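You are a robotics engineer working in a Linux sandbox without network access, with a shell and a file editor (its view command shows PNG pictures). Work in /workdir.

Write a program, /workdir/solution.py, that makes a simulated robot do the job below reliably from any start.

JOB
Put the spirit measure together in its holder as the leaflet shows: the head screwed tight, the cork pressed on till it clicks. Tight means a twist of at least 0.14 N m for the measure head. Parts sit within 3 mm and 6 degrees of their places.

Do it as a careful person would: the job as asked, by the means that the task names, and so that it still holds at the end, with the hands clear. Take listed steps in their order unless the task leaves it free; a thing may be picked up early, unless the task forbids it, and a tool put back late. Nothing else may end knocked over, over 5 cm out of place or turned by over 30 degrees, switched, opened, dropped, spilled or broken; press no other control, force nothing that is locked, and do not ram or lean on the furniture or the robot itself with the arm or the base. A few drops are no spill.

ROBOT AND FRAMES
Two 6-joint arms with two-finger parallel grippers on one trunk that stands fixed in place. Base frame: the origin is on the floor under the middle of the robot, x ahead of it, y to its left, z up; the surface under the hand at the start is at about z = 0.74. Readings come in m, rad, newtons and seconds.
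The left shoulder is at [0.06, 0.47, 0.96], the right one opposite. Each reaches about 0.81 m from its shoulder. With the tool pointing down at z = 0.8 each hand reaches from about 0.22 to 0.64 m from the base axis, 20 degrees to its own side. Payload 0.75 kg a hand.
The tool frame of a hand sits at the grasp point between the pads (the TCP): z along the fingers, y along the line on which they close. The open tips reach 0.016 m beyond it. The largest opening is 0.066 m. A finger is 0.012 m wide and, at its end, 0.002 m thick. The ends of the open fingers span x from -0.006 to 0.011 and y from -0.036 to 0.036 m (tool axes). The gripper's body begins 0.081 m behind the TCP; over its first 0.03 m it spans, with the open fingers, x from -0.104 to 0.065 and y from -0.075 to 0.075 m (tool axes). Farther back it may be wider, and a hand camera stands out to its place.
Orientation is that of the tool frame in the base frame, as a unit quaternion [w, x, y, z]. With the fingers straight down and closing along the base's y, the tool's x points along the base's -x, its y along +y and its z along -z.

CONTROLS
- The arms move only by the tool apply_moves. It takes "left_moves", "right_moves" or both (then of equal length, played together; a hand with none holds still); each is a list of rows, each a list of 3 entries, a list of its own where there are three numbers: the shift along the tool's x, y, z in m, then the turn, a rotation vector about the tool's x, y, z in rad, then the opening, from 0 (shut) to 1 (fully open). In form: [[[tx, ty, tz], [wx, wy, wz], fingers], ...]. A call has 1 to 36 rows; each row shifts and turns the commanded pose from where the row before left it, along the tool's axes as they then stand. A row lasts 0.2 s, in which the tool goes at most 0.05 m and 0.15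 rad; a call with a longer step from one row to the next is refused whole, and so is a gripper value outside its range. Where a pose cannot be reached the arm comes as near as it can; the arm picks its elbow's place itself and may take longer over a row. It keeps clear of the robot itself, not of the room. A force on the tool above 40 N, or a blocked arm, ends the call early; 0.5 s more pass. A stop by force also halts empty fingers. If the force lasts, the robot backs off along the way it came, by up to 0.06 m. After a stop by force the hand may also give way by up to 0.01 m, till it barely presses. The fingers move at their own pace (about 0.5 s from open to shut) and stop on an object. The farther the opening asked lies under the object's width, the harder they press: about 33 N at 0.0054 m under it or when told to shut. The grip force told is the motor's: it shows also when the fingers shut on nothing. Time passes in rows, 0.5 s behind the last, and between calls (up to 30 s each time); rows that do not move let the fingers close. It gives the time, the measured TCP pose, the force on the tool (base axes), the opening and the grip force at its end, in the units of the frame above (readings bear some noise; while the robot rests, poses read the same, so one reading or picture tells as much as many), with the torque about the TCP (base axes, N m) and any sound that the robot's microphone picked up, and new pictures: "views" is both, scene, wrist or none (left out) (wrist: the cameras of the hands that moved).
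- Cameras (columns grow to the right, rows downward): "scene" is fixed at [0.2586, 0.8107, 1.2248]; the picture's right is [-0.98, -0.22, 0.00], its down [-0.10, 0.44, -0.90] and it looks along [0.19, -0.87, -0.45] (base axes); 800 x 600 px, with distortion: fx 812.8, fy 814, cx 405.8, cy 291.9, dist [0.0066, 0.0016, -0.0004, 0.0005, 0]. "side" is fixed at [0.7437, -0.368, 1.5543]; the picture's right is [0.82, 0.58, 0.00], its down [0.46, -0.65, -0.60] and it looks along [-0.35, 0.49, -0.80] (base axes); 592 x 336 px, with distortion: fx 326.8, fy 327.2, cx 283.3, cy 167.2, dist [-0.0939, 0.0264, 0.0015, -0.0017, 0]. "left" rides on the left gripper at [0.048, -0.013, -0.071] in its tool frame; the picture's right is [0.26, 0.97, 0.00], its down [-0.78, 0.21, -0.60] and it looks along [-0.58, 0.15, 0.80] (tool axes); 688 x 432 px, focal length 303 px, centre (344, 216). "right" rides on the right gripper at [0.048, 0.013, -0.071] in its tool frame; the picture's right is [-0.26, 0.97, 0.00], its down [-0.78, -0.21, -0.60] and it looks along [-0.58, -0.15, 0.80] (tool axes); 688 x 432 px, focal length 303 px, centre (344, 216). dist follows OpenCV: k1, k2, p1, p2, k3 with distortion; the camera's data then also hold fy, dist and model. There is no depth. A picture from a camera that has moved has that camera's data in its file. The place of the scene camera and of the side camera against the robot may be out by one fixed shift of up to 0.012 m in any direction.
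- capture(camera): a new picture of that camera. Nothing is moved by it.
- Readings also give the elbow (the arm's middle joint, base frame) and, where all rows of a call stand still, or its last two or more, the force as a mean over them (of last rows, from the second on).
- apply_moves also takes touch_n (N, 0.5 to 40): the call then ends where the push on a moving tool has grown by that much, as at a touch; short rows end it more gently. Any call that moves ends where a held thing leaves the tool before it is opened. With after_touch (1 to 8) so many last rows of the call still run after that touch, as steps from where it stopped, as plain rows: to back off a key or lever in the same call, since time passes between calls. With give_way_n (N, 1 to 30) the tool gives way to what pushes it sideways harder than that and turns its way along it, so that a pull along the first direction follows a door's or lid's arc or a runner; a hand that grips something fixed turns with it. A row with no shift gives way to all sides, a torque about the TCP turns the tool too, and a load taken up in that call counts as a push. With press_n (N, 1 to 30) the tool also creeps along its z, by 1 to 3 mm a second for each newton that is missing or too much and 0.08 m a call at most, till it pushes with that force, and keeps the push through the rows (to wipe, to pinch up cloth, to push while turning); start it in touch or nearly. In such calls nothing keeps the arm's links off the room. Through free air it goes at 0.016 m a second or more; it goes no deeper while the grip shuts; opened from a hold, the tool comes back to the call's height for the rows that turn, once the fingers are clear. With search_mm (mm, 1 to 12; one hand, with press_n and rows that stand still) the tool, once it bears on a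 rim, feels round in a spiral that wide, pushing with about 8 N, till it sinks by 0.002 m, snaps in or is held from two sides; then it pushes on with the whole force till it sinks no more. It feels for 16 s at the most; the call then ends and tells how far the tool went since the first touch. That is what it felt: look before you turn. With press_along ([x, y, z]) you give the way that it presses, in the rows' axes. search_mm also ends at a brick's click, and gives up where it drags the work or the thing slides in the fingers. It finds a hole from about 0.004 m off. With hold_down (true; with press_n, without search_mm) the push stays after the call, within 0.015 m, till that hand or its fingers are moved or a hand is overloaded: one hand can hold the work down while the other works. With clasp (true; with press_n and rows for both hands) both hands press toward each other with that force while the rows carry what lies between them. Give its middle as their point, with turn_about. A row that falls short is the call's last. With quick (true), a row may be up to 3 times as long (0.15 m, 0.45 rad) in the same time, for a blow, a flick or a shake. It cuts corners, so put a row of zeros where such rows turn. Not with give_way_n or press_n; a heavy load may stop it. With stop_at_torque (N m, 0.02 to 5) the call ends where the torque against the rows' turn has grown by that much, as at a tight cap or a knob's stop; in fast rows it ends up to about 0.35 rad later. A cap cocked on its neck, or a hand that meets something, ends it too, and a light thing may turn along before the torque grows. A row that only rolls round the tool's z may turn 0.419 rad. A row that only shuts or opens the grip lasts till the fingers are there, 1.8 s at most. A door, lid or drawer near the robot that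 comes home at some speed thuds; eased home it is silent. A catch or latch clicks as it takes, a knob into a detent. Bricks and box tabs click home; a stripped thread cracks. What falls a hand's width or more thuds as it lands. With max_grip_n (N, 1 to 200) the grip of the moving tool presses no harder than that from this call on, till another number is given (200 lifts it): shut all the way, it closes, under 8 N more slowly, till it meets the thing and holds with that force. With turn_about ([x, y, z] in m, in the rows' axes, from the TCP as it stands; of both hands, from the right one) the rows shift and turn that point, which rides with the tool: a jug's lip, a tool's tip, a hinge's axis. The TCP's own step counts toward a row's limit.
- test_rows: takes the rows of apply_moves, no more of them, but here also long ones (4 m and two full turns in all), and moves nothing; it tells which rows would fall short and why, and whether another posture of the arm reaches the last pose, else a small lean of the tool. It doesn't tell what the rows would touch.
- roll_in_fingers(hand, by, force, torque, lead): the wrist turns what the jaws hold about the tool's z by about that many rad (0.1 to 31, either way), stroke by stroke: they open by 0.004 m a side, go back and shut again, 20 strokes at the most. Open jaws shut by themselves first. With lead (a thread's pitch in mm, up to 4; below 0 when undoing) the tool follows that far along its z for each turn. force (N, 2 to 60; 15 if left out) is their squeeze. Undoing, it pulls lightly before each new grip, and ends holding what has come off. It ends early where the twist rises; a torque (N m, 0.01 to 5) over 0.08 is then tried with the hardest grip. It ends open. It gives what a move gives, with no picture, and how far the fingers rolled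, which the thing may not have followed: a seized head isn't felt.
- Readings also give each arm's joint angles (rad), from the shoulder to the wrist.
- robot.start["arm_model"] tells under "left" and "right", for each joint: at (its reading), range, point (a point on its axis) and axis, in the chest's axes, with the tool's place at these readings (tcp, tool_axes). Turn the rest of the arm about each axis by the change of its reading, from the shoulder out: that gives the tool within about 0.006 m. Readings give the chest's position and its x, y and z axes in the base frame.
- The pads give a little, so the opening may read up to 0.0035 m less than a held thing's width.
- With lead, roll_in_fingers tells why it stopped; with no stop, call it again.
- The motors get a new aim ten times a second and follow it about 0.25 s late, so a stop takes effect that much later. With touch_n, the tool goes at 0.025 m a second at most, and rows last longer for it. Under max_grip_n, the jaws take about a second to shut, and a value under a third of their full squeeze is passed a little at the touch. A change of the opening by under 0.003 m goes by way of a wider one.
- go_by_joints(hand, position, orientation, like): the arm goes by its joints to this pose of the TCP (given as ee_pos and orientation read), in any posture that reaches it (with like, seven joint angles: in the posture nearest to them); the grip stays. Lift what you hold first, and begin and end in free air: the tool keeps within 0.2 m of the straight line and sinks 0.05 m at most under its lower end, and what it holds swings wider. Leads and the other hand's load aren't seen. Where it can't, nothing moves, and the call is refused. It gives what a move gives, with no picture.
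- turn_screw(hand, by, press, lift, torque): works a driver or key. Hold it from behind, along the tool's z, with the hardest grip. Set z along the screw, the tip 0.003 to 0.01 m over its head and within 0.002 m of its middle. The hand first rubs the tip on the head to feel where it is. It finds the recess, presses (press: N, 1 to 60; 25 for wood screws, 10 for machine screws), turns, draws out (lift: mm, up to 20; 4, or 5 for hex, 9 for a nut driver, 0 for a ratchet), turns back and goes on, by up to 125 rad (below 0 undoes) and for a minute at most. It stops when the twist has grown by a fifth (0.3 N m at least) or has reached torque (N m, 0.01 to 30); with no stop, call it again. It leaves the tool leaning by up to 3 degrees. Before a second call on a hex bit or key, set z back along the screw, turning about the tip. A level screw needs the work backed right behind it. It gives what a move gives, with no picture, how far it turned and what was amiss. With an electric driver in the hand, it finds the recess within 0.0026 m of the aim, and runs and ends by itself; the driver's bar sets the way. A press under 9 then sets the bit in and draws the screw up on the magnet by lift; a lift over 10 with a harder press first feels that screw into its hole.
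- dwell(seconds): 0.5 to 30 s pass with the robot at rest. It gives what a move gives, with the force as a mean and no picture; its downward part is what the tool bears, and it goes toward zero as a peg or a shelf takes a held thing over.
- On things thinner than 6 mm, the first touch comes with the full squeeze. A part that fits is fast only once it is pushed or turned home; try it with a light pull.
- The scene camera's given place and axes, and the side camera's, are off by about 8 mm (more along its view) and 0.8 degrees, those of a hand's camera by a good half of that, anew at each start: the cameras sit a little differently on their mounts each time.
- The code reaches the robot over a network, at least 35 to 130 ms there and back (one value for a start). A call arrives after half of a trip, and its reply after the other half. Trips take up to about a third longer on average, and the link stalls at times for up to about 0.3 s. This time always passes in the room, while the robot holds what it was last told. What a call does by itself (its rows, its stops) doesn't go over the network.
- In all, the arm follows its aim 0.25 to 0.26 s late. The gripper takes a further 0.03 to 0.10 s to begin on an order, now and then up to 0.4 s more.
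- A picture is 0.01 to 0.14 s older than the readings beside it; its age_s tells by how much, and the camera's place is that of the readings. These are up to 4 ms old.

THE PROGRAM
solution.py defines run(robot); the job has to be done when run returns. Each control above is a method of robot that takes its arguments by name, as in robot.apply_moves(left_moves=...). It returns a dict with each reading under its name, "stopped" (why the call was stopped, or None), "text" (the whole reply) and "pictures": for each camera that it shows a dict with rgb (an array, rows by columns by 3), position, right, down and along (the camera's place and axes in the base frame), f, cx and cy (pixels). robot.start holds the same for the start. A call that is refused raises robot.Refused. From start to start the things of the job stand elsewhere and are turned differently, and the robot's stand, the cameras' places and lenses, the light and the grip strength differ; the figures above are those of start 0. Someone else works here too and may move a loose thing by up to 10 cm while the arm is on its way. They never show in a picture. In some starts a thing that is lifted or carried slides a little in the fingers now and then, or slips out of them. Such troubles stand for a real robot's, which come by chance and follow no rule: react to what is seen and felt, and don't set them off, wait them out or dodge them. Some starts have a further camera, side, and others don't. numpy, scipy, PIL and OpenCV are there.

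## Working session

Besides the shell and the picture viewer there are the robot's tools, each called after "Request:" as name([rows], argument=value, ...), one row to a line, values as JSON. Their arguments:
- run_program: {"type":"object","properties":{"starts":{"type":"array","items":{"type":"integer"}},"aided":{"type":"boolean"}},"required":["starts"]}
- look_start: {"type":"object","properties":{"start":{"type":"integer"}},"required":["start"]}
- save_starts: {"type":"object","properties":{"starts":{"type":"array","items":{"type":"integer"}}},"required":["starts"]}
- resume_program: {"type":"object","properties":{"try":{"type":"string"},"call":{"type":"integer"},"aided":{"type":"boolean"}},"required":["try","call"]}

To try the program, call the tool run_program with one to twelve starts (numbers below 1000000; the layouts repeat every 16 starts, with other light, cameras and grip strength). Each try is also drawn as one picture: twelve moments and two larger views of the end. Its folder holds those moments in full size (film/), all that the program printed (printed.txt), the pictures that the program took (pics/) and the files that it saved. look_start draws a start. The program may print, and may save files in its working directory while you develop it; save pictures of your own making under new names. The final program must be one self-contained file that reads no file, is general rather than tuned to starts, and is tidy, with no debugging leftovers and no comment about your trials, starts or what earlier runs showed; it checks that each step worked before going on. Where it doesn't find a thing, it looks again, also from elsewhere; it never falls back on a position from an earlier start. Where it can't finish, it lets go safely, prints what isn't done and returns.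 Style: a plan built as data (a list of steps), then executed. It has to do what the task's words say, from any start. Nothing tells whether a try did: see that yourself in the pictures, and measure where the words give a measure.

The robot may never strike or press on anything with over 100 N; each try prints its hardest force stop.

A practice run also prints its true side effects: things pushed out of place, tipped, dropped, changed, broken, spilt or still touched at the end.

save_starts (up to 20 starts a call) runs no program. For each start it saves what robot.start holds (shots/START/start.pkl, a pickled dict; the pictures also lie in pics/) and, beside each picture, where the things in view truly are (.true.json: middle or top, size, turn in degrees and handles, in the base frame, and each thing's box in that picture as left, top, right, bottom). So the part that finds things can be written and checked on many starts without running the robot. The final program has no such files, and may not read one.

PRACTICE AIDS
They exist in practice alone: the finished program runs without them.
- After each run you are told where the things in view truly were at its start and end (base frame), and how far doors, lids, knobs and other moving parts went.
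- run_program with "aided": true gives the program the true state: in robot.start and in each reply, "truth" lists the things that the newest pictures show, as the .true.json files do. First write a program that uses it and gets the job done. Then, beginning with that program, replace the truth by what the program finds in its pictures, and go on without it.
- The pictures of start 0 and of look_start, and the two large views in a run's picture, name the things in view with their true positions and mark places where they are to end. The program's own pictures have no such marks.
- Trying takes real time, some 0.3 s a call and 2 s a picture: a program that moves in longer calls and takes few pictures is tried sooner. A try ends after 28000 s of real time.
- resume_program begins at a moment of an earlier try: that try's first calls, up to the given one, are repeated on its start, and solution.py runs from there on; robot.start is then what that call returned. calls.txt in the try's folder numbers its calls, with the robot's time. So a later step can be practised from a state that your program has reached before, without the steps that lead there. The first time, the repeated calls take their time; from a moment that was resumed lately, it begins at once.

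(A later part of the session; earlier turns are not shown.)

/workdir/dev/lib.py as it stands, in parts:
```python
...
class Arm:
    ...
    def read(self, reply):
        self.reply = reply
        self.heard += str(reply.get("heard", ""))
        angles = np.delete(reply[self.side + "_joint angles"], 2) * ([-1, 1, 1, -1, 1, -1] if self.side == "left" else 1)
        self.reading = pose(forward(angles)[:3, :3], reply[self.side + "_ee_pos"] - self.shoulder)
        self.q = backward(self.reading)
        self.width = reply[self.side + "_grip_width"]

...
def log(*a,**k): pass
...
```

```bash
cd /workdir; awk '/^FIT head/{f=1} f' runs/028_start58/log.txt | cut -c1-220 | head -60
```

```text
FIT head left 0.64 tilt 0.35 t 812.4
  sight head 0.67 [-0.1 -0.7 -0.1]
  sight head 0.53 [-0.2 -0.1 -0.6]
  grip head True 0.0493 33.3
  watch 25 [-0.1  -0.22  0.04] own [-0.05  0.04  0.05]
  anchors 40/51 0/0 56/87 65/113 | head 0.6 181/284 48/76 moved [-0.2  0.6  0.1] axis [0.01 0.  ] size [1.  0.6]
   TRUE head [0.481, 0.031, 0.884] 170.0 0 err [ 1.   1.1 -1. ] body err [ 1.6 -0.6  0. ] 0
  line_up 0 [-0.001 -0.007  0.   ] tilt 0.34
  land -0.2,0.5,3.1 -0.0,-0.3,0.4 rot [3. 4. 4.]
  anchors 54/63 0/0 60/89 60/108 | head 0.6 202/285 43/77 moved [ 0.4  0.1 -0.1] axis [0. 0.] size [ 0.7 -0. ]
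   TRUE head [0.48, 0.028, 0.876] 170.0 0 err [ 1.   0.8 -1.4] body err [ 1.6 -0.6  0. ] 0
  land 1.0,-0.3,0.7 -0.5,0.4,-1.3 -1.5,0.4,-0.3 0.9,-0.9,0.9 0.1,0.1,-0.1 rot [1. 3. 6.]
  down 8 0.1,0.1,13,0 -0.0,0.2,11,-0 0.3,0.7,9,-1 0.7,0.4,7,-1 1.0,0.1,6,0 1.1,-0.0,2,-1 1.3,-0.1,2,1 1.9,-0.3,1,2 1.9,-0.3,1,2
  anchors 62/74 0/0 62/107 42/85 | head 0.62 198/282 46/76 moved [-0.4  0.2  0. ] axis [ 0.04 -0.03] size [0.3 1.6]
   TRUE head [0.482, 0.027, 0.861] 171.0 3 err [ 1.1  1.  -1.3] body err [ 0.6 -0.6  0. ] 0
  in True [ 1.7 -0.3  1.3] axis [ 0.01 -0.01] t 862.4
  anchors 65/78 0/0 62/92 50/85 | head 0.68 156/217 88/123 moved [ 1.4 -0.3  1.6] axis [ 0.06 -0.07] size [0.1 0.6]
   TRUE head [0.482, 0.027, 0.861] 171.0 5 err [ 1.6  0.2 -1. ] body err [ 0.6 -0.6  0. ] 0
SEATED (array([ 1.4, -0.3,  1.6]), 0.1)
CHECK step 8 call 621 t 867.5 cpu 88
SCREW left 96 tilt 0.48 t 867.5
  sight head 0.29 [ 1.4 -1.7  0.7]
Traceback (most recent call last):
  File "solution.py", line 2057, in run
    action(cell, *arguments)
    ~~~~~~^^^^^^^^^^^^^^^^^^
  File "solution.py", line 1995, in screw_tight
    wrench, seat = Wrench(cell, part), seat_of(cell, part)
                   ~~~~~~^^^^^^^^^^^^
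  File "solution.py", line 1914, in __init__
    sight_up(cell, arm, part.name)
    ~~~~~~~~^^^^^^^^^^^^^^^^^^^^^^
  File "solution.py", line 1422, in sight_up
    raise Lost(name, frame[:3, 3])
<run_path>.Lost: the head is not where it should be
```

```bash
cd /workdir; awk '/^FIT body/{f=1} /^FIT spring/{exit} f' runs/028_start55/log.txt | sed 's/anchors/A/' | cut -c1-190 | head -75
```

```text
FIT body left 0.11 tilt 0.48 t 109.9
  sight body 0.71 [-0.6 -0.6  0.1]
  sight body 0.66 [ 0.3 -0.  -0.6]
  grip body True 0.0173 30.8
  watch 25 [-0.2   0.    0.02] own [-0.18  0.39  0.27]
  A 97/120 171/227 | body 0.67 166/240 0/0 moved [ 0.4 -0.9  0.4] axis [ 0.15 -0.05] size [0.6 0. ]
   TRUE body [0.346, 0.457, 0.986] 155.0 10 err [ 5.4 -4.5  0.5] body err [ 0. -0.  0.] 10
  watch 25 [-0.19 -0.05  0.05] own [-0.18  0.39  0.27]
  A 93/120 195/231 | body 0.69 166/234 0/0 moved [ 3.2 -1.2 -1.1] axis [ 0.11 -0.04] size [0.2 0. ]
   TRUE body [0.347, 0.456, 0.981] 151.0 7 err [ 5.8 -4.5 -0. ] body err [ 0. -0. -0.] 7
  watch 25 [-0.21 -0.02  0.03] own [-0.01  0.06  0.09]
  A 12/20 109/176 | body 0.53 159/227 82/212 moved [-0.4 -1.  -6.4] axis [ 0.02 -0.  ] size [-0.3 -0.5]
   TRUE body [0.481, 0.081, 0.807] 76.0 1 err [ 1.3 -6.9 -0.1] body err [ 0. -0. -0.] 1
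  line_up 4 [-0.002 -0.003  0.007] tilt 0.44
  land 1.3,-1.6,8.0 0.1,-0.3,-1.0 rot [-8. -5. -2.]
  A 9/18 116/173 | body 0.51 158/228 75/207 moved [ 0.5  0.4 -0.8] axis [-0.    0.01] size [-0.7  3.3]
   TRUE body [0.48, 0.082, 0.812] 76.0 1 err [ 1.6 -6.1 -0.8] body err [ 0. -0. -0.] 1
  land -1.1,-0.3,0.6 0.2,0.3,-0.7 rot [-6. -1. -2.]
  down 11 0.2,0.3,15,-0 0.1,0.3,12,1 1.2,-0.1,12,5 2.4,-1.9,12,9 1.7,-1.8,12,9 1.4,-1.5,12,9 1.4,-1.5,12,9
  in False [ 1.4 -1.5 11.9] axis [-0.02  0.03] t 176.9
  A 10/22 119/179 | body 0.53 162/230 88/221 moved [-0.2  2.1 -0.3] axis [ 0.02 -0.03] size [-0.4  1.6]
   TRUE body [0.476, 0.086, 0.816] 76.0 2 err [ 1.3 -6.  -1.3] body err [ 0. -0. -0.] 2
  line_up 1 [-0.001  0.001  0.005] tilt 0.45
  land 1.1,1.8,-0.7 -0.0,-0.4,0.1 rot [ -4. -10.  -3.]
  A 9/11 119/178 | body 0.51 157/228 80/218 moved [-0.3 -0.8  0.5] axis [-0.    0.01] size [-0.6 -0.9]
   TRUE body [0.48, 0.081, 0.814] 75.0 1 err [ 1.1 -6.5 -0.8] body err [ 0. -0. -0.] 1
  land 0.1,-0.0,0.2 rot [-1. -7. -5.]
  down 11 0.1,-0.0,16,0 0.1,-0.1,12,0 1.0,-0.9,12,4 2.3,-2.2,12,8 1.5,-2.2,12,9 0.8,-1.2,11,9 0.8,-1.2,11,9
  in False [ 0.8 -1.2 11.4] axis [-0.02  0.03] t 195.4
  A 11/20 117/181 | body 0.49 153/232 76/213 moved [ 0.4 -0.4  0.2] axis [ 0. -0.] size [-1.1  3.2]
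   TRUE body [0.475, 0.085, 0.815] 75.0 1 err [ 1.4 -6.7 -0.8] body err [ 0. -0. -0.] 1
  line_up 1 [ 0.001  0.001 -0.001] tilt 0.45
  land -1.5,-0.9,-0.2 0.5,0.8,0.2 rot [-0. -5.  0.]
  A 10/17 120/182 | body 0.53 158/229 84/210 moved [ 0.4  0.6 -0.8] axis [-0.01 -0.  ] size [-1.3  0.7]
   TRUE body [0.481, 0.082, 0.814] 77.0 1 err [ 1.3 -6.2 -2. ] body err [ 0. -0. -0.] 1
  land 1.0,1.1,-0.8 -2.6,0.9,-2.2 0.5,-0.9,1.5 0.1,-1.0,1.0 1.1,0.2,-0.1 0.9,0.3,-0.6 0.1,0.7,1.1 0.3,-1.2,-0.3 rot [-3. -5. -1.]
  down 12 0.3,-1.2,15,0 0.0,-1.0,11,-0 0.7,-2.0,11,4 1.7,-2.9,11,8 1.0,-2.5,11,9 0.1,-1.1,11,9 0.1,-1.0,11,9
  in False [ 0.1 -2.  10.9] axis [-0.03  0.03] t 228.2
  A 7/10 150/209 | body 0.51 160/230 68/192 moved [ 0.7 -0.6  0.4] axis [ 0.01 -0.02] size [-1.4  3. ]
   TRUE body [0.48, 0.087, 0.818] 78.0 1 err [ 1.8 -7.2 -1.5] body err [ 0. -0. -0.] 1
  A 7/10 159/206 | body 0.59 154/229 111/206 moved [ 0.5 -1.5  0.3] axis [-0.01  0.01] size [-1.8  3.8]
   TRUE body [0.48, 0.082, 0.82] 73.0 1 err [ 1.3 -8.4 -0.8] body err [ 0. -0. -0.] 1
  line_up 1 [ 0.008  0.007 -0.002] tilt 0.46
  land -2.2,1.4,-3.3 0.9,-0.1,1.3 rot [ 2.  3. -4.]
  A 8/19 152/207 | body 0.54 154/230 100/225 moved [-0.3  1.2 -0.2] axis [ 0.01 -0.  ] size [-1.2  0.9]
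   TRUE body [0.481, 0.083, 0.815] 73.0 0 err [ 1.7 -5.8 -1.6] body err [ 0. -0. -0.] 0
  land 1.0,-0.4,0.9 -1.0,0.0,0.2 1.3,0.5,-0.1 1.3,0.3,0.2 -0.8,-0.4,-0.9 -1.8,-1.3,0.8 1.3,0.4,0.1 -0.9,0.3,0.1 rot [-1.  2. -5.]
  down 12 -0.9,0.3,16,0 -0.9,0.1,12,0 -0.2,-0.5,11,4 1.2,-1.9,11,8 2.3,-2.8,11,9 1.7,-2.8,11,9 0.6,-1.9,11,9
  in False [ 0.7 -0.9 11.1] axis [-0.02  0.03] t 261.7
  A 8/12 154/212 | body 0.48 149/229 65/190 moved [-1.2  0.3  1. ] axis [ 0.02 -0.03] size [-2.3  2.5]
   TRUE body [0.477, 0.088, 0.818] 73.0 2 err [ 0.8 -8.3 -0.8] body err [ 0. -0. -0.] 2
  line_up 1 [ 0.001 -0.003 -0.002] tilt 0.46
  land 1.0,-0.4,-2.5 -0.5,0.7,-0.4 rot [ 1. -2.  0.]
  A 8/15 123/188 | body 0.5 147/228 80/209 moved [0.  0.7 0. ] axis [ 0. -0.] size [-1.2  3.1]
   TRUE body [0.481, 0.084, 0.813] 73.0 1 err [ 0.9 -7.4 -0.5] body err [ 0. -0. -0.] 1
  land 0.0,1.1,-0.5 0.4,0.5,-0.5 -0.1,-0.2,1.4 rot [ 4. -3.  6.]
  down 12 -0.1,-0.2,17,0 0.4,-0.1,12,-1 1.3,-1.4,12,3 2.4,-2.2,11,7 1.9,-2.5,12,9 0.4,-1.4,12,9 0.2,-1.3,12,9
  in False [ 0.9 -1.3 11.6] axis [-0.02  0.02] t 285.3
  A 10/14 158/213 | body 0.51 168/230 57/182 moved [0.3 1.4 0.8] axis [ 0.01 -0.02] size [-0.7  3.2]
   TRUE body [0.48, 0.087, 0.818] 73.0 2 err [ 1.5 -7.  -0.4] body err [ 0. -0. -0.] 2
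  A 10/15 122/187 | body 0.53 154/230 87/209 moved [0. 1. 0.] axis [ 0.01 -0.01] size [-0.7  4. ]
   TRUE body [0.48, 0.084, 0.813] 77.0 1 err [ 1.7 -6.9 -0.9] body err [ 0. -0. -0.] 1
  line_up 1 [-0.005 -0.004 -0.001] tilt 0.47
  land 1.3,-3.2,7.7 0.4,-0.3,-0.3 rot [-6. -6.  2.]
  A 11/15 121/187 | body 0.53 166/232 84/217 moved [ 0.   0.8 -0.5] axis [-0.   -0.01] size [-0.9  1.7]
   TRUE body [0.48, 0.082, 0.813] 77.0 0 err [ 1.  -7.  -1.5] body err [ 0. -0. -0.] 0
  land -0.1,-0.6,-0.4 -0.3,-0.7,0.1 -0.1,0.3,0.5 rot [-5. -8.  3.]
  down 12 -0.1,0.3,16,-0 0.6,0.2,12,0 1.3,-1.4,12,4 2.5,-2.5,11,8 1.7,-2.4,12,9 0.4,-0.6,12,10 0.4,-0.6,12,10
  in False [-0.3 -0.6 11.9] axis [-0.03  0.03] t 309.1
  A 9/15 154/214 | body 0.57 165/232 83/178 moved [-0.4  2.5  0.5] axis [ 0.01 -0.02] size [-0.2  2.8]
   TRUE body [0.478, 0.087, 0.817] 77.0 2 err [ 1.6 -5.7 -1. ] body err [ 0. -0. -0.] 2
  line_up 1 [ 0.003 -0.003  0.002] tilt 0.5
  land -2.6,2.3,-4.1 0.5,0.1,-1.5 rot [ 2.  1. -0.]
  A 8/10 118/188 | body 0.56 158/233 101/207 moved [-0.4 -0.6 -0.4] axis [ 0.01 -0.  ] size [-0.9  3. ]
   TRUE body [0.48, 0.081, 0.812] 75.0 0 err [ 1.8 -6.  -1.2] body err [ 0. -0. -0.] 0
```

```bash
cd /workdir; awk '/^FIT seal/{f=1} /^FIT chamber/{exit} f' runs/028_start58/log.txt | sed 's/anchors/A/' | cut -c1-190 | head -70
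```

```text
FIT seal right 0.34 tilt 0.48 t 380.9
  sight seal 0.82 [ 1.1  0.6 -1. ]
  sight seal 0.82 [-0.1 -0.2 -0.5]
  grip seal True 0.0412 4.2
  watch 25 [-0.07  0.19  0.02] own [-0.06 -0.05  0.06]
  A 30/40 0/0 99/154 60/92 | seal 0.61 134/184 30/50 moved [0.1 0.8 0.6] axis [-0.01  0.01] size [ 0.2 -0.1]
   TRUE seal [0.478, 0.029, 0.865] -94.0 1 err [ 1.8  0.5 -1.1] body err [ 0.6 -0.6  0. ] 0
  line_up 0 [0.012 0.015 0.   ] tilt 0.47
  land 1.1,0.5,3.3 0.2,0.6,1.0 rot [ 3. -1. -3.]
  A 50/62 0/0 110/163 45/74 | seal 0.63 131/184 32/48 moved [-0.1 -0.5  0.3] axis [ 0.01 -0.  ] size [0.7 0.8]
   TRUE seal [0.478, 0.03, 0.853] -94.0 0 err [ 1.2 -0.3 -0.1] body err [ 0.6 -0.6  0. ] 0
  land -0.5,-0.8,0.2 0.3,0.9,1.2 -0.7,-0.2,-1.1 1.1,-0.8,-0.3 -0.8,-1.6,-1.3 -0.5,1.9,1.8 0.0,0.6,0.6 rot [ 3. -1. -3.]
STOP right stopped in row 1 (right hand): the held thing left the tool; the commanded pose is now the measured one []
  down 16 0.0,0.6,53,0 0.2,0.5,48,-1 1.3,-0.1,47,2 2.7,0.9,46,5 0.2,-0.4,39,2 0.8,-0.2,39,6 1.8,0.2,38,8 1.3,-0.0,36,7 -2.3,-1.9,27,-14
  A 168/195 0/0 164/265 12/45 | seal 0.09 14/129 2/31 moved [-1.3 -1.4  2.8] axis [ 0.01 -0.  ] size [-0.6  0.2]
   TRUE seal [0.478, 0.03, 0.84] -90.0 29 err [ -2.3  -3.7 -13.4] body err [ 1.6 -0.6  0. ] 1
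  in False [-2.3 -1.9 27. ] axis [-0. -0.] t 445.9
  A 54/71 0/0 111/161 29/53 | seal 0.15 24/170 9/48 moved [ 0.3  1.8 -2.2] axis [ 0.03 -0.01] size [-0.   0.2]
   TRUE seal [0.479, 0.029, 0.872] -90.0 27 err [ -0.5  -0.6 -17.9] body err [ 1.6 -0.6  0. ] 0
  line_up 0 [ 0.015 -0.019 -0.   ] tilt 0.45
  land 2.0,1.0,11.1 3.3,-1.3,1.1 -1.9,0.9,1.7 -2.4,0.4,1.7 3.1,-2.4,-1.1 -2.0,2.7,2.7 0.3,-0.4,-0.4 rot [  9. -10.  -2.]
  A 51/62 0/0 103/168 28/43 | seal 0.12 30/187 4/47 moved [ 1.1 -1.4  1.4] axis [-0.05  0.  ] size [-1.1 -0.5]
   TRUE seal [0.48, 0.031, 0.867] -89.0 29 err [  0.4  -3.3 -14.5] body err [ 1.6 -0.6  0. ] 0
  land 0.6,0.6,-0.3 0.5,-0.1,1.7 -1.5,-1.6,0.5 0.7,0.2,-1.5 0.4,-0.9,-0.2 -1.4,0.7,0.1 0.8,-0.1,0.1 -0.9,0.0,-0.6 rot [  4. -13.  -6.]
  down 14 -0.9,0.0,52,0 -0.5,0.4,48,-0 0.1,1.4,47,3 -0.2,-0.2,41,1 0.8,-0.3,39,3 1.6,0.5,37,5 0.5,1.3,33,5 -0.8,-0.6,29,3
  A 136/167 0/0 141/256 14/39 | seal 0.18 24/128 9/45 moved [2.7 1.8 8.2] axis [-0.11 -0.15] size [-0.8  0.1]
   TRUE seal [0.479, 0.032, 0.842] -92.0 14 err [ 1.8 -1.4 -8. ] body err [ 0.6 -0.6  0. ] 0
  in False [-0.8 -0.6 29.1] axis [-0.02 -0.01] t 494.2
  A 49/63 0/0 115/174 33/53 | seal 0.27 43/183 17/48 moved [ 1.1  1.9 10.4] axis [0.01 0.02] size [-0.2  0.4]
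   TRUE seal [0.481, 0.033, 0.876] -91.0 16 err [-0.6 -1.6 -7.1] body err [ 0.6 -0.6  0. ] 0
  line_up 2 [-0.001  0.001  0.   ] tilt 0.48
  land 0.7,-0.6,-3.7 0.1,1.6,1.8 1.5,-1.9,0.9 1.0,-0.4,-1.0 rot [ 8. -6. -1.]
  A 50/59 0/0 107/165 27/44 | seal 0.12 27/181 5/43 moved [-0.7 -1.5  2.3] axis [-0.01 -0.04] size [0.3 0.1]
   TRUE seal [0.482, 0.032, 0.867] -91.0 14 err [ -2.2  -3.7 -14.2] body err [ 0.6 -0.6  0. ] 0
  land -1.5,0.6,-1.3 0.6,-0.0,0.3 0.0,1.3,0.0 -0.7,-0.2,-0.4 -0.5,-0.4,-0.2 0.2,-0.3,1.1 rot [ 12. -10.   2.]
  down 12 0.2,-0.3,54,0 0.8,-0.7,49,-1 0.5,-1.1,44,-1 0.6,-1.0,39,-2 1.2,-0.5,37,-1 0.9,0.3,33,-1 0.9,0.3,31,-0
  A 114/138 0/0 123/246 10/32 | seal 0.09 9/104 4/42 moved [ 0.2  1.2 -1.5] axis [-0.03 -0.  ] size [-0.5 -0.4]
   TRUE seal [0.482, 0.033, 0.845] -91.0 14 err [ -1.1  -0.9 -18.5] body err [ 0.6 -0.6  0. ] 0
  in False [ 1.6  1.1 31.3] axis [-0.01 -0.01] t 531.4
  A 58/70 0/0 109/161 26/48 | seal 0.24 35/178 16/50 moved [ 0.9  3.1 11. ] axis [0.   0.02] size [0.8 0.2]
   TRUE seal [0.481, 0.034, 0.871] -90.0 16 err [-1.2  0.  -6.2] body err [ 0.6 -0.6  0. ] 0
  line_up 1 [-0.001  0.001 -0.   ] tilt 0.47
  land -1.2,-0.9,1.5 2.2,0.6,1.8 0.6,-1.2,0.6 rot [ 11. -10.   0.]
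  A 54/62 0/0 112/166 32/49 | seal 0.14 25/177 7/45 moved [-0.7 -0.5  2. ] axis [-0.02 -0.02] size [ 0.  -0.2]
   TRUE seal [0.48, 0.03, 0.869] -90.0 14 err [ -1.9  -3.  -15. ] body err [ 0.6 -0.6  0. ] 0
  land -2.3,-1.1,-2.8 0.7,1.6,1.0 0.4,0.8,1.9 1.1,-0.9,0.7 -1.2,0.5,1.6 1.0,-0.3,-1.4 -1.4,0.5,1.0 -1.0,-1.8,-1.8 rot [ 5. -1. -7.]
  down 11 -1.0,-1.8,51,0 -0.0,-2.5,43,-4 0.4,-1.3,40,-3 0.7,0.2,37,-2 1.1,1.1,35,0 0.4,0.6,30,-1 0.4,0.6,30,-1
  A 132/165 0/0 138/252 12/37 | seal 0.17 21/129 9/43 moved [2.5 0.5 7. ] axis [-0.05 -0.05] size [0.2 0.1]
   TRUE seal [0.48, 0.032, 0.843] -91.0 14 err [ 1.1 -2.3 -9.8] body err [ 0.6 -0.6  0. ] 0
  in False [-0.3 -0.2 29.7] axis [-0. -0.] t 568.5
  A 50/64 0/0 119/156 31/54 | seal 0.27 35/182 19/47 moved [ 0.9  2.7 10.9] axis [0.01 0.03] size [-0.   0.5]
   TRUE seal [0.483, 0.031, 0.873] -90.0 17 err [-1.6 -0.3 -6.2] body err [ 0.6 -0.6  0. ] 0
  line_up 1 [-0.001  0.003  0.   ] tilt 0.48
  land 0.4,0.3,-1.5 1.8,1.4,0.7 -0.0,2.1,2.1 0.8,0.6,-0.8 rot [10. -7.  1.]
  A 44/61 0/0 114/164 29/44 | seal 0.12 24/176 5/47 moved [-0.1 -0.9  2.5] axis [-0.01 -0.02] size [ 0.9 -0. ]
   TRUE seal [0.481, 0.033, 0.868] -90.0 14 err [ -1.6  -3.4 -14.4] body err [ 0.6 -0.6  0. ] 0
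  land -0.8,-1.5,0.4 -0.4,0.7,-2.0 0.3,-1.6,-0.6 0.5,-0.1,-0.0 rot [ 6. -5.  2.]
  down 11 0.5,-0.1,52,0 1.1,0.3,51,2 0.6,-0.5,46,2 1.0,-0.5,42,1 0.2,-1.1,37,0 -0.7,-1.7,30,-2 -0.7,-1.7,30,-2
  A 137/169 0/0 133/253 18/41 | seal 0.23 22/128 13/38 moved [2.2 0.6 7.5] axis [-0.    0.02] size [-0.4  0. ]
   TRUE seal [0.479, 0.031, 0.843] -90.0 15 err [ 0.9 -2.1 -9.1] body err [ 0.6 -0.6  0. ] 0
  in False [-1.2 -1.3 30.1] axis [-0. -0.] t 599.5
  A 59/70 0/0 107/162 28/54 | seal 0.28 39/183 19/48 moved [ 0.7  2.9 11.1] axis [-0.    0.03] size [-0.3  0.4]
   TRUE seal [0.479, 0.034, 0.873] -89.0 16 err [-0.9 -0.8 -6.3] body err [ 0.6 -0.6  0. ] 0
  line_up 1 [-0.002 -0.001  0.   ] tilt 0.48
  land 1.0,-0.5,0.7 rot [ 9. -6. -2.]
  A 43/54 0/0 116/160 30/48 | seal 0.14 20/176 9/49 moved [ 1.3 -0.2  1.9] axis [ 0.   -0.01] size [ 0.5 -0.3]
   TRUE seal [0.482, 0.031, 0.869] -90.0 14 err [ -0.1  -2.6 -14.8] body err [ 0.6 -0.6  0. ] 0
  land 0.4,-0.0,2.4 -1.1,-0.4,-4.6 0.6,0.1,1.8 1.2,-1.4,2.0 -2.2,2.3,-0.1 1.9,0.0,0.3 -0.2,-0.6,-1.0 rot [ 8. -4.  4.]
  down 10 -0.2,-0.6,51,0 0.2,-0.8,49,1 0.9,-0.4,45,1 0.3,-1.0,40,1 -0.0,-1.3,36,0 -1.0,-2.2,30,-3
  A 129/166 0/0 128/252 8/42 | seal 0.21 18/116 10/32 moved [0.  1.  6.9] axis [ 0.01 -0.01] size [2.  0.5]
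```

```bash
cd /workdir; cat > dev/att.py <<'EOF'
import sys,re,glob
name=sys.argv[2]; lim=int(sys.argv[3]) if len(sys.argv)>3 else 1
for d in sorted(glob.glob(f'/workdir/runs/{sys.argv[1]}_*')):
    L=open(d+'/log.txt').read().split('\n'); on=False
    for i,l in enumerate(L):
        if l.startswith('FIT'): on=l.split()[1]==name; n=0; head=' '.join(l.split()[2:6:3])
        if on and l.startswith('  grip'): head+=' w'+l.split()[3]+' '+l.split()[4]
        if on and l.startswith('  down'):
            n+=1
            if n>lim: continue
            T=[x for x in L[max(0,i-6):i] if 'TRUE' in x][-1]; v=[[float(a) for a in m.split()] for m in re.findall(r'err \[([^\]]*)\]',T)]
            A=[x for x in L[max(0,i-6):i] if '|' in x][-1]
            res=[x for x in L[i:i+8] if x.startswith(('  in','SLIP'))]
            print(d[-2:],head,'sc',A.split('|')[1].split()[1],'rel err %.1f,%.1f'%(v[0][0]-v[1][0],v[0][1]-v[1][1]),res[0][:9].strip() if res else '?',l[7:150])
EOF
python dev/att.py 028 seal 1
```

```text
48 right 0.73 w0.04 3.5 sc 0.66 rel err 0.1,-0.6 in True 12 0.2,-0.2,53,0 0.3,-0.1,49,0 0.8,-0.4,46,1 0.8,-0.9,41,0 1.1,-0.9,37,0 -0.1,-0.9,32,-1 -0.2,-0.9,29,-2
50 right 0.48 w0.0408 3.1 sc 0.6 rel err 1.1,0.5 in Fals 13 0.9,0.1,51,-0 0.9,-0.3,48,1 1.1,-0.5,46,2 0.9,0.9,42,3 -0.3,0.1,39,3 -0.1,-0.1,37,5 -1.3,-1.4,31,-10 -1.3,-1.4,31,-10
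50 right 0.35 w0.0407 4.2 sc 0.64 rel err 0.2,-0.2 in Fals 16 -0.4,0.5,53,0 -0.7,-0.3,48,-1 0.7,0.2,45,0 0.9,0.6,43,2 1.2,0.5,40,3 0.4,0.5,37,4 0.6,0.7,35,6 0.0,0.3,33,7 -0.6,-0.1,30,6
50 right 0.35 w0.04 3.3 sc 0.64 rel err 0.8,-0.1 in Fals 20 0.2,0.2,54,0 -0.2,-0.4,47,-0 1.6,1.0,46,5 0.3,0.6,41,5 0.6,1.0,37,8 0.5,0.7,35,8 -0.1,0.6,32,8 -0.2,0.1,28,5
50 right 0.35 w0.0401 3.5 sc 0.66 rel err 0.3,-0.7 in True 11 0.2,-0.0,53,0 0.2,-0.3,47,-1 0.7,0.4,44,-0 0.2,0.3,40,-1 0.0,0.3,35,-1 -0.8,-0.2,31,-2 -0.8,-0.2,31,-2
51 left 0.48 w0.0405 2.5 sc 0.62 rel err 0.2,-0.6 in True 13 0.7,-0.5,54,0 1.0,-0.1,49,-1 1.2,-0.2,45,0 0.7,0.4,41,0 0.4,0.7,37,-0 0.4,0.4,35,1 0.4,0.6,30,1 0.4,0.6,30,1
53 right 0.35 w0.0406 2.3 sc 0.59 rel err 1.1,0.3 in True 12 -0.2,-0.4,53,-0 0.1,-0.6,49,-1 0.4,-0.9,46,1 0.9,-0.3,41,-1 0.2,-1.1,36,-1 0.5,-0.9,33,-1 0.8,-0.7,30,-1
55 right 0.6 w0.0411 3.7 sc 0.63 rel err 0.4,0.4 in Fals 15 -0.1,-0.1,53,0 0.2,-0.0,49,-0 0.1,-0.3,46,1 0.3,-0.0,43,2 0.1,-0.0,40,2 0.2,0.5,36,3 0.7,0.5,35,6 0.9,0.4,31,6 0.9,0.4,31,6
55 left 0.23 w0.0401 3.6 sc 0.57 rel err 0.1,0.3 in True 12 -0.1,-0.0,54,-0 -0.7,0.5,49,-1 -0.4,0.4,46,1 -0.0,0.2,42,0 0.3,0.4,37,0 0.3,-0.1,34,0 0.5,-0.2,31,-0
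58 right 0.48 w0.0412 4.2 sc 0.63 rel err 0.6,0.3 in Fals 16 0.0,0.6,53,0 0.2,0.5,48,-1 1.3,-0.1,47,2 2.7,0.9,46,5 0.2,-0.4,39,2 0.8,-0.2,39,6 1.8,0.2,38,8 1.3,-0.0,36,7 -2.3,-1.9,27,-14
58 left 0.35 w0.0399 3.9 sc 0.66 rel err -0.3,0.1 in True 11 -0.5,-0.4,52,-0 -0.4,-0.6,48,0 0.4,-0.6,46,2 0.7,-0.7,45,5 -0.1,0.5,38,2 -0.6,0.6,31,-1 -0.6,0.6,31,-1
59 right 0.73 w0.0403 3.6 sc 0.65 rel err 0.4,0.2 in True 11 -0.6,-0.0,53,0 -0.4,0.0,49,0 -0.5,0.2,44,-1 -0.2,-0.6,39,-2 0.1,0.3,36,-0 -0.4,-0.7,29,-4 -0.4,-0.7,29,-4
60 right 0.48 w0.0403 3.7 sc 0.6 rel err 0.6,0.1 in True 12 0.3,-1.2,52,0 0.4,-1.2,48,-0 1.0,-0.5,44,0 0.6,-0.5,40,1 0.1,-0.5,36,0 0.3,-0.0,32,0 0.3,0.0,30,1
61 right 0.73 w0.0403 4.1 sc 0.68 rel err -0.5,-0.7 in Fals 13 0.3,-0.7,52,-0 1.3,-0.8,49,0 2.5,-0.1,48,3 1.0,0.5,44,4 -1.1,-0.7,37,1 -1.7,-0.1,32,-0 -1.4,-0.3,31,3 -1.4,-0.3,31,3
61 left 0.6 w0.0399 3.3 sc 0.58 rel err 0.9,-0.3 in Fals 15 -0.2,0.3,52,0 -0.8,0.7,48,0 -0.1,0.2,47,3 1.2,-0.0,45,5 2.4,-0.5,43,8 -0.1,-0.7,40,7 0.1,-0.6,39,9 -2.1,0.9,31,1 -2.1,0.9,31,1
63 right 0.48 w0.0399 4.8 sc 0.62 rel err 1.1,0.0 in True 12 0.3,-0.5,53,0 -0.2,-0.8,48,-1 0.7,0.0,47,2 0.9,-0.1,42,1 0.7,-0.0,37,1 0.8,-0.1,33,0 0.6,-0.0,31,0
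```

```bash
cd /workdir; python dev/att.py 028 spring 7 | cut -c1-175; echo; python dev/att.py 028 body 3 | cut -c1-170;  echo; python dev/att.py 028 head 3 | cut -c1-190
```

```text
48 left 0.85 w0.0108 17.3 sc 0.48 rel err -1.3,0.3 in True 7 -0.4,0.0,54,-0 -0.3,-0.1,51,-1 -0.4,-0.0,50,-0 -0.3,-0.1,48,0 -0.3,-0.2,46,-0 0.0,-0.2,43,-0 -0.1,-0.1,41,-0 -0.1,
50 right 0.35 w0.0106 17.6 sc 0.46 rel err 0.8,-0.6 in True 7 -0.7,0.0,53,0 -1.1,-0.4,51,0 -0.6,-0.7,50,0 -0.3,-0.7,48,0 0.6,-0.4,48,3 0.4,-0.5,43,-0 0.3,-0.4,41,-0 0.3,-0.4,4
51 right 0.6 w0.0107 21.1 sc 0.5 rel err 0.4,0.2 in True 7 0.4,0.3,53,-0 0.6,0.5,52,1 -0.1,-0.5,48,-2 0.7,-0.1,48,1 1.0,0.2,47,2 0.6,-0.4,44,1 0.7,-0.6,40,-1 0.7,-0.6,40,-1
53 left 0.85 w0.0106 22.2 sc 0.41 rel err 0.5,-0.8 in True 7 0.2,-0.3,52,-0 0.2,-0.5,50,0 0.2,-0.4,47,-1 0.2,-0.4,45,-1 0.3,-0.6,44,-0 0.5,-0.5,43,0 0.4,-0.4,41,1 0.4,-0.4,41,
55 left 0.6 w0.0112 19.8 sc 0.39 rel err 0.4,-2.1 in True 10 -0.0,0.0,53,-0 0.2,0.5,49,-1 0.9,0.2,47,2 2.7,-0.8,47,6 0.6,-2.4,45,8 -3.1,0.3,38,2
58 right 0.6 w0.0111 16.4 sc 0.45 rel err 0.0,0.5 in Fals 6 0.8,1.3,51,-0 -0.0,0.1,48,-1 0.2,-0.4,46,-1 -0.1,-0.8,45,-0 0.2,-0.6,44,1 -0.2,-1.0,41,-0 -0.2,-1.0,41,-0
58 right 0.6 w0.0111 16.4 sc 0.47 rel err 0.8,0.3 in True 6 -0.3,-0.1,53,-0 -0.7,-0.1,49,-2 -0.2,0.2,48,-1 0.4,0.3,46,-1 0.2,-0.9,43,-1 -0.3,-1.3,40,-3 -0.3,-1.3,40,-3
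59 right 0.73 w0.0111 15.6 sc 0.44 rel err 0.4,-0.2 in True 6 -0.6,0.3,53,-0 -0.9,0.5,51,0 -0.9,0.7,50,1 -0.6,-0.3,47,-0 -0.4,-0.9,44,-1 -0.5,-1.1,40,-3 -0.5,-1.1,40,-3
60 right 0.35 w0.011 17.8 sc 0.5 rel err -0.1,0.7 in True 7 -0.0,0.3,53,-0 0.7,0.9,52,1 0.8,0.5,50,1 0.6,0.4,49,2 0.3,0.2,45,0 1.1,1.0,45,2 0.3,0.3,41,1 0.3,0.3,41,1
61 right 0.73 w0.0106 17.7 sc 0.44 rel err -1.0,-0.3 in Fals 11 0.1,0.3,52,0 0.7,-0.0,49,2 3.0,0.3,49,6 3.0,0.6,49,9 0.3,0.7,49,9 -0.5,0.4,49,9 -0.5,0.4,49,9
61 right 0.73 w0.0106 17.7 sc 0.46 rel err -0.9,0.3 in Fals 12 0.3,0.5,54,0 -0.0,-0.3,50,0 0.7,-0.2,49,3 2.9,0.3,49,7 4.4,1.3,48,9 -0.1,0.7,48,9 -0.4,0.6,48,9
61 right 0.73 w0.0106 17.7 sc 0.45 rel err 0.4,-0.8 in Fals 11 0.5,-0.2,53,-0 0.7,-0.2,49,0 1.8,-0.0,49,5 4.3,0.8,49,8 1.1,1.1,49,9 -0.3,0.6,49,9 -0.3,0.6,49,9
61 right 0.73 w0.0106 17.7 sc 0.48 rel err -0.7,-0.1 in Fals 11 0.0,-0.0,53,0 0.7,-0.0,49,0 1.4,0.3,49,4 3.4,1.2,49,8 0.6,1.2,49,9 -0.5,0.7,49,9 -0.5,0.7,49,9
61 right 0.73 w0.0106 17.7 sc 0.49 rel err 0.5,-0.2 in True 10 -0.2,0.2,52,-0 0.3,0.8,49,0 0.6,0.2,46,2 0.7,0.5,42,2 1.3,1.5,42,5 1.7,1.8,41,7
63 right 0.48 w0.0105 17.8 sc 0.39 rel err -5.6,-5.2 in Fals 13 0.2,-0.5,53,0 1.8,-0.0,53,4 2.8,0.4,50,5 1.1,0.8,46,5 1.0,0.8,46,9 0.4,0.6,46,9 0.1,0.5,46,9 0.1,0.5,46,9
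63 right 0.48 w0.0105 17.8 sc 0.44 rel err -0.3,-0.5 in Fals 12 0.2,0.4,52,0 0.2,0.1,48,-0 1.4,0.4,47,3 2.5,1.1,47,7 1.7,1.2,47,9 0.6,0.9,47,9 0.0,1.0,47,9
63 right 0.48 w0.0105 17.8 sc 0.49 rel err -0.1,-0.3 in Fals 12 -0.3,0.5,52,0 -0.5,-0.0,47,-1 0.7,0.6,47,3 2.8,1.3,47,7 1.2,1.5,47,9 -0.5,0.5,46,9 -0.6,0.5,46,9
63 right 0.48 w0.0105 17.8 sc 0.4 rel err 0.4,0.7 in Fals 13 0.1,-0.4,53,-0 0.1,-0.2,48,-0 1.8,0.4,47,2 2.1,0.8,47,6 1.8,1.0,47,9 0.6,1.1,47,9 0.3,1.2,47,9 0.3,1.2,47,9
63 right 0.48 w0.0105 17.8 sc 0.43 rel err 0.2,0.1 in Fals 12 0.3,-0.5,51,0 0.1,-0.7,48,1 1.1,-0.4,47,3 3.2,0.3,47,7 1.8,0.7,46,9 0.7,0.6,46,9 0.6,0.6,46,9
63 right 0.48 w0.0105 17.8 sc 0.42 rel err 0.6,0.9 in Fals 13 0.2,0.2,53,0 0.4,-0.2,48,-1 0.6,0.4,47,2 0.2,0.3,47,5 1.7,0.7,46,9 2.0,0.9,47,9 1.3,1.0,46,9 1.3,1.0,46,9
63 right 0.48 w0.0105 17.8 sc 0.43 rel err 0.7,0.6 in Fals 13 -0.3,0.2,53,0 0.1,0.2,49,0 0.1,0.1,46,1 1.2,0.5,46,6 3.1,1.2,46,9 0.7,1.0,46,9 0.4,1.0,46,9 0.4,1.0,46,9
63 right 0.48 w0.0111 18.9 sc 0.45 rel err 0.6,0.3 in True 7 -0.3,0.5,53,-0 -0.2,0.4,51,0 -0.2,0.4,48,-1 -0.8,-0.0,46,-1 -1.0,-0.0,44,-0 -0.9,0.2,42,-1 -0.7,0.7,41,1 -0.7,0.7,

48 left 0.23 w0.0172 33.1 sc 0.64 rel err 4.5,-2.6 in True 8 -0.5,0.4,16,0 -0.7,0.7,14,-0 -0.5,1.0,12,-1 -0.3,0.9,9,-1 -0.4,0.7,7,-2 -0.4,0.7,5,-2 -0.2,0.8,3,-1 0.0,0.6,1
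50 right 0.6 w0.017 32.6 sc 0.61 rel err -0.5,3.6 in Fals 12 0.4,-0.3,15,0 -0.4,-1.0,12,1 0.2,-0.0,11,4 2.0,1.8,10,7 2.8,3.6,9,9 1.6,0.3,10,10 1.7,0.1,10,10
50 right 0.6 w0.017 32.6 sc 0.61 rel err -0.6,3.5 in Fals 12 1.2,-1.2,15,0 1.4,-0.5,12,0 2.3,0.9,11,4 2.2,2.4,10,7 2.5,2.7,11,9 1.2,1.3,11,10 1.2,1.4,11,10
50 right 0.6 w0.017 32.6 sc 0.62 rel err -0.7,3.3 in True 10 0.4,-0.1,16,0 0.2,-0.4,11,-1 1.0,1.0,10,2 1.0,1.4,7,3 0.7,0.4,3,4 0.4,-0.1,1,3
51 left 0.48 w0.0175 20.9 sc 0.66 rel err -5.0,3.4 in True 10 0.0,-0.2,17,-0 0.4,0.3,12,-0 0.7,-0.6,10,1 -0.3,-0.6,5,0 -0.3,-0.9,2,2 -0.3,-0.8,0,2
53 left 0.48 w0.0174 21.9 sc 0.64 rel err 0.9,1.7 in Fals 10 0.1,0.4,15,-0 1.6,-1.2,15,4 2.4,-2.8,15,8 1.7,-1.9,15,9 -0.6,0.2,15,9 -0.7,0.2,15,9
53 left 0.48 w0.0174 21.9 sc 0.57 rel err 1.4,1.7 in True 11 0.4,0.2,15,0 0.0,0.8,11,0 0.3,0.3,10,3 1.4,-1.1,10,6 0.8,-0.1,4,4 0.2,0.8,-1,3 0.2,0.8,-1,3
55 left 0.48 w0.0173 30.8 sc 0.51 rel err 1.6,-6.1 in Fals 11 0.2,0.3,15,-0 0.1,0.3,12,1 1.2,-0.1,12,5 2.4,-1.9,12,9 1.7,-1.8,12,9 1.4,-1.5,12,9 1.4,-1.5,12,9
55 left 0.48 w0.0173 30.8 sc 0.51 rel err 1.1,-6.5 in Fals 11 0.1,-0.0,16,0 0.1,-0.1,12,0 1.0,-0.9,12,4 2.3,-2.2,12,8 1.5,-2.2,12,9 0.8,-1.2,11,9 0.8,-1.2,11,9
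55 left 0.48 w0.0173 30.8 sc 0.53 rel err 1.3,-6.2 in Fals 12 0.3,-1.2,15,0 0.0,-1.0,11,-0 0.7,-2.0,11,4 1.7,-2.9,11,8 1.0,-2.5,11,9 0.1,-1.1,11,9 0.1,-1.0,11,9
55 left 0.35 w0.0173 30.4 sc 0.54 rel err 1.0,-5.8 in Fals 12 0.1,-0.4,16,-0 0.2,-0.5,11,-0 1.5,-1.5,11,3 2.1,-1.9,11,7 1.6,-2.1,11,9 0.4,-0.6,11,9 0.3,-0.5,11,9
55 left 0.35 w0.0173 30.4 sc 0.56 rel err 1.5,-6.1 in Fals 12 -0.8,-0.7,16,0 0.1,-0.3,13,1 0.5,-0.8,11,3 1.2,-2.6,11,7 1.1,-4.2,10,9 -0.0,-2.4,11,9 -0.1,-2.3,11,9
55 left 0.35 w0.0173 30.4 sc 0.58 rel err 1.6,-6.4 in True 9 0.5,0.0,16,0 0.2,0.4,12,0 0.1,-0.1,10,2 0.2,-1.0,4,0 0.1,-1.0,1,1 0.1,-1.0,1,1
58 right 0.85 w0.017 33.4 sc 0.68 rel err 0.8,-0.5 in True 9 -1.1,-0.8,13,0 -0.8,-0.4,10,1 1.4,0.0,7,2 1.7,0.2,3,2 1.2,-0.1,0,3 1.2,-0.1,0,3
59 left 0.23 w0.017 32.9 sc 0.63 rel err -0.1,-1.9 in True 10 0.1,-0.3,16,-0 -1.5,0.8,11,-1 -0.3,-0.4,9,1 0.6,-0.5,9,4 1.8,-0.9,8,8 1.5,0.1,-1,-1
60 right 0.6 w0.0173 27.3 sc 0.64 rel err -2.6,-1.6 in True 11 -0.3,0.1,15,0 -0.2,0.3,10,-1 0.0,1.3,10,3 0.3,1.5,10,7 0.4,1.2,4,4 -0.1,0.2,1,5 -0.1,0.2,1,5
61 left 0.35 w0.0171 33.2 sc 0.59 rel err -2.6,-1.7 in True 9 0.3,-0.3,17,-0 0.0,0.5,12,-1 0.0,0.4,7,-2 0.6,-0.0,4,-0 0.7,-0.3,-0,-1 0.7,-0.3,-0,-1
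63 right 0.6 w0.0172 33.2 sc 0.51 rel err -3.3,0.1 in True 11 -0.1,-0.4,15,0 0.1,-0.0,11,-1 0.8,0.8,10,3 0.2,1.3,7,4 -0.2,1.0,3,4 -0.5,0.8,0,5 -0.5,0.8,0,5

48 left 0.23 w0.0486 33.1 sc 0.6 rel err 0.4,0.5 in True 8 -0.3,0.2,14,0 -0.1,0.4,11,-0 0.5,0.1,10,-0 0.7,0.1,8,1 0.9,-0.0,7,1 0.2,0.5,5,1 0.2,0.6,2,-0 0.4,0.6,-0,0 0.4,0.6,-0,0
50 left 0.48 w0.0493 33.0 sc 0.62 rel err 1.2,-0.4 in True 7 -0.2,0.0,14,0 -0.3,0.3,12,-0 -1.1,0.9,8,-2 -0.9,0.5,6,-2 -1.1,0.7,3,-3 0.1,-0.5,3,-1 -0.3,-0.2,1,-1 -0.3,-0.2,1,-1
51 left 0.48 w0.05 20.8 sc 0.69 rel err 0.3,0.2 in True 8 -0.0,1.0,13,0 -0.6,1.2,9,-2 -0.2,1.1,7,-2 0.1,0.9,5,-2 0.4,0.4,4,-1 0.8,-0.2,3,0 0.8,-0.1,2,1 0.5,-0.5,-0,1 0.5,-0.5,-0,1
53 right 0.48 w0.049 22.3 sc 0.64 rel err 0.5,0.0 in True 7 0.1,-0.1,13,0 0.3,-0.0,11,1 0.7,-0.3,9,-0 0.6,-0.3,7,-0 0.7,-0.3,5,0 0.6,-0.2,3,1 0.7,-0.5,1,1 0.7,-0.5,1,1
55 left 0.48 w0.0486 31.2 sc 0.56 rel err 0.8,-0.1 in True 8 -0.4,0.4,14,0 -0.5,0.8,12,0 -0.4,1.3,9,-1 0.1,1.1,8,0 0.3,1.0,5,-1 0.5,1.0,4,0 0.4,0.7,2,-0 0.7,0.1,0,0 0.7,0.1,0,0
58 left 0.35 w0.0493 33.3 sc 0.6 rel err -0.6,1.4 in True 8 0.1,0.1,13,0 -0.0,0.2,11,-0 0.3,0.7,9,-1 0.7,0.4,7,-1 1.0,0.1,6,0 1.1,-0.0,2,-1 1.3,-0.1,2,1 1.9,-0.3,1,2 1.9,-0.3,1,2
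59 left 0.23 w0.05 32.6 sc 0.64 rel err 0.9,-0.4 in True 8 0.3,-0.1,13,0 0.2,0.2,10,-1 0.7,-0.3,9,-0 0.9,-0.4,7,0 0.8,-0.4,6,1 0.1,0.5,2,-1 0.3,0.1,2,0 0.5,0.3,-1,0 0.5,0.3,-1,0
60 left 0.85 w0.0495 26.4 sc 0.66 rel err 0.7,-0.4 in True 6 -1.5,-0.2,15,0 -1.5,-0.3,13,-0 -1.8,0.4,8,-4 -0.6,0.9,6,-3 -0.8,1.8,2,-5 -0.2,0.8,1,-4 -0.2,0.8,1,-4
61 left 0.23 w0.0502 33.1 sc 0.55 rel err 0.2,0.1 in True 8 0.2,-0.2,15,0 0.6,-0.2,11,-1 0.8,-0.3,10,-1 0.6,-0.2,7,-1 0.9,-0.3,5,-1 0.4,0.1,3,-1 0.7,-0.1,2,-1 0.5,-0.0,-0,-1 0.5,-0.0,-0,-1
63 left 0.6 w0.0496 33.0 sc 0.58 rel err 0.1,0.1 in True 6 -0.3,0.6,14,0 -0.7,0.3,11,-2 -0.9,0.5,9,-1 -0.5,0.1,8,-0 -0.9,0.3,6,-0 -1.4,0.6,1,-3 -1.4,0.6,1,-3
```

```bash
cd /workdir; grep -h "grip seal" runs/0*/log.txt runs/0*/printed.txt 2>/dev/null | awk '{print $(NF), $(NF-1)}' | sort -n | awk '{printf "%s:%s  ",$1,$2}'; echo; ls runs | cut -c1-3 | uniq | tr '\n' ' '; grep -il seal runs/00*/printed.txt runs/01*/printed.txt | head -20; ls dev
```

```text
0.0:0.0622  0.0:0.0627  0.1:0.0624  0.1:0.0629  1.1:0.0635  1.2:0.0634  1.7:0.0407  1.8:0.0409  2.0:0.0411  2.0:0.0413  2.2:0.0415  2.2:0.0526  2.3:0.0406  2.5:0.0405  2.5:0.0414  2.7:0.0413  2.7:0.0639  2.9:0.0401  2.9:0.0406  3.1:0.0408  3.1:0.0413  3.2:0.0403  3.2:0.0407  3.2:0.0411  3.2:0.0411  3.3:0.0399  3.3:0.04  3.3:0.04  3.5:0.04  3.5:0.0401  3.5:0.0406  3.6:0.04  3.6:0.0401  3.6:0.0403  3.6:0.0403  3.6:0.0406  3.6:0.0406  3.7:0.04  3.7:0.0403  3.7:0.0409  3.7:0.0411  3.7:0.0411  3.8:0.04  3.9:0.0399  3.9:0.041  4.1:0.0403  4.1:0.0403  4.1:0.0643  4.2:0.0403  4.2:0.0407  4.2:0.0412  4.2:0.0413  4.3:0.0402  4.3:0.0412  4.4:0.0403  4.5:0.0411  4.6:0.0408  4.7:0.0403  4.8:0.0399  5.1:0.0406  5.2:0.0403  5.5:0.0403  5.5:0.0412  
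002 003 004 005 006 007 008 009 010 011 012 013 014 015 016 017 018 019 020 021 022 023 024 025 026 027 028 runs/003_start0/printed.txt
runs/006_start0/printed.txt
runs/010_start0/printed.txt
runs/013_start2/printed.txt
__pycache__
arm0.py
att.py
ba.py
ba1.pkl
ba2.py
base.py
cal.py
cal0.pkl
dv.py
ed.py
exp1.py
fing1.py
fing2.py
fr2.py
fr3.py
fr4.py
fr5.py
fric.py
grip1.py
h1.py
h2.py
h3.py
hold1.pkl
hold1.py
hold2.pkl
hold2.py
hooks.py
ident.py
j1.py
j2.py
j3.py
j4.py
j5.py
j6.py
j7.py
k1.py
k2.py
k3.py
k4.py
k5.py
k6.py
kf.py
kin.py
kinfit.pkl
kinfit.py
kinfit2.py
kk.py
lg.sh
lib.py
mock.py
mont.py
mount0.pkl
obs1.pkl
ov.sh
p1.py
parts1.py
parts2.py
plat.py
plot.py
pos0.pkl
r1.py
r2.py
r3.py
r4.py
r5.py
rec.py
rect.py
regauge.py
s1.py
s2.py
snap.py
snaps.py
sp1.py
sp2.py
t1.py
t10.py
t11.py
t2.py
t3.py
t4.py
t5.py
t6.py
t7.py
t8.py
t9.py
tail1.py
tail2.py
tail3.py
tail4.py
tail5.py
tail6.py
v1.py
v2.py
v3.py
v4.py
v5.py
v6.py
vis0.py
vote.py
```

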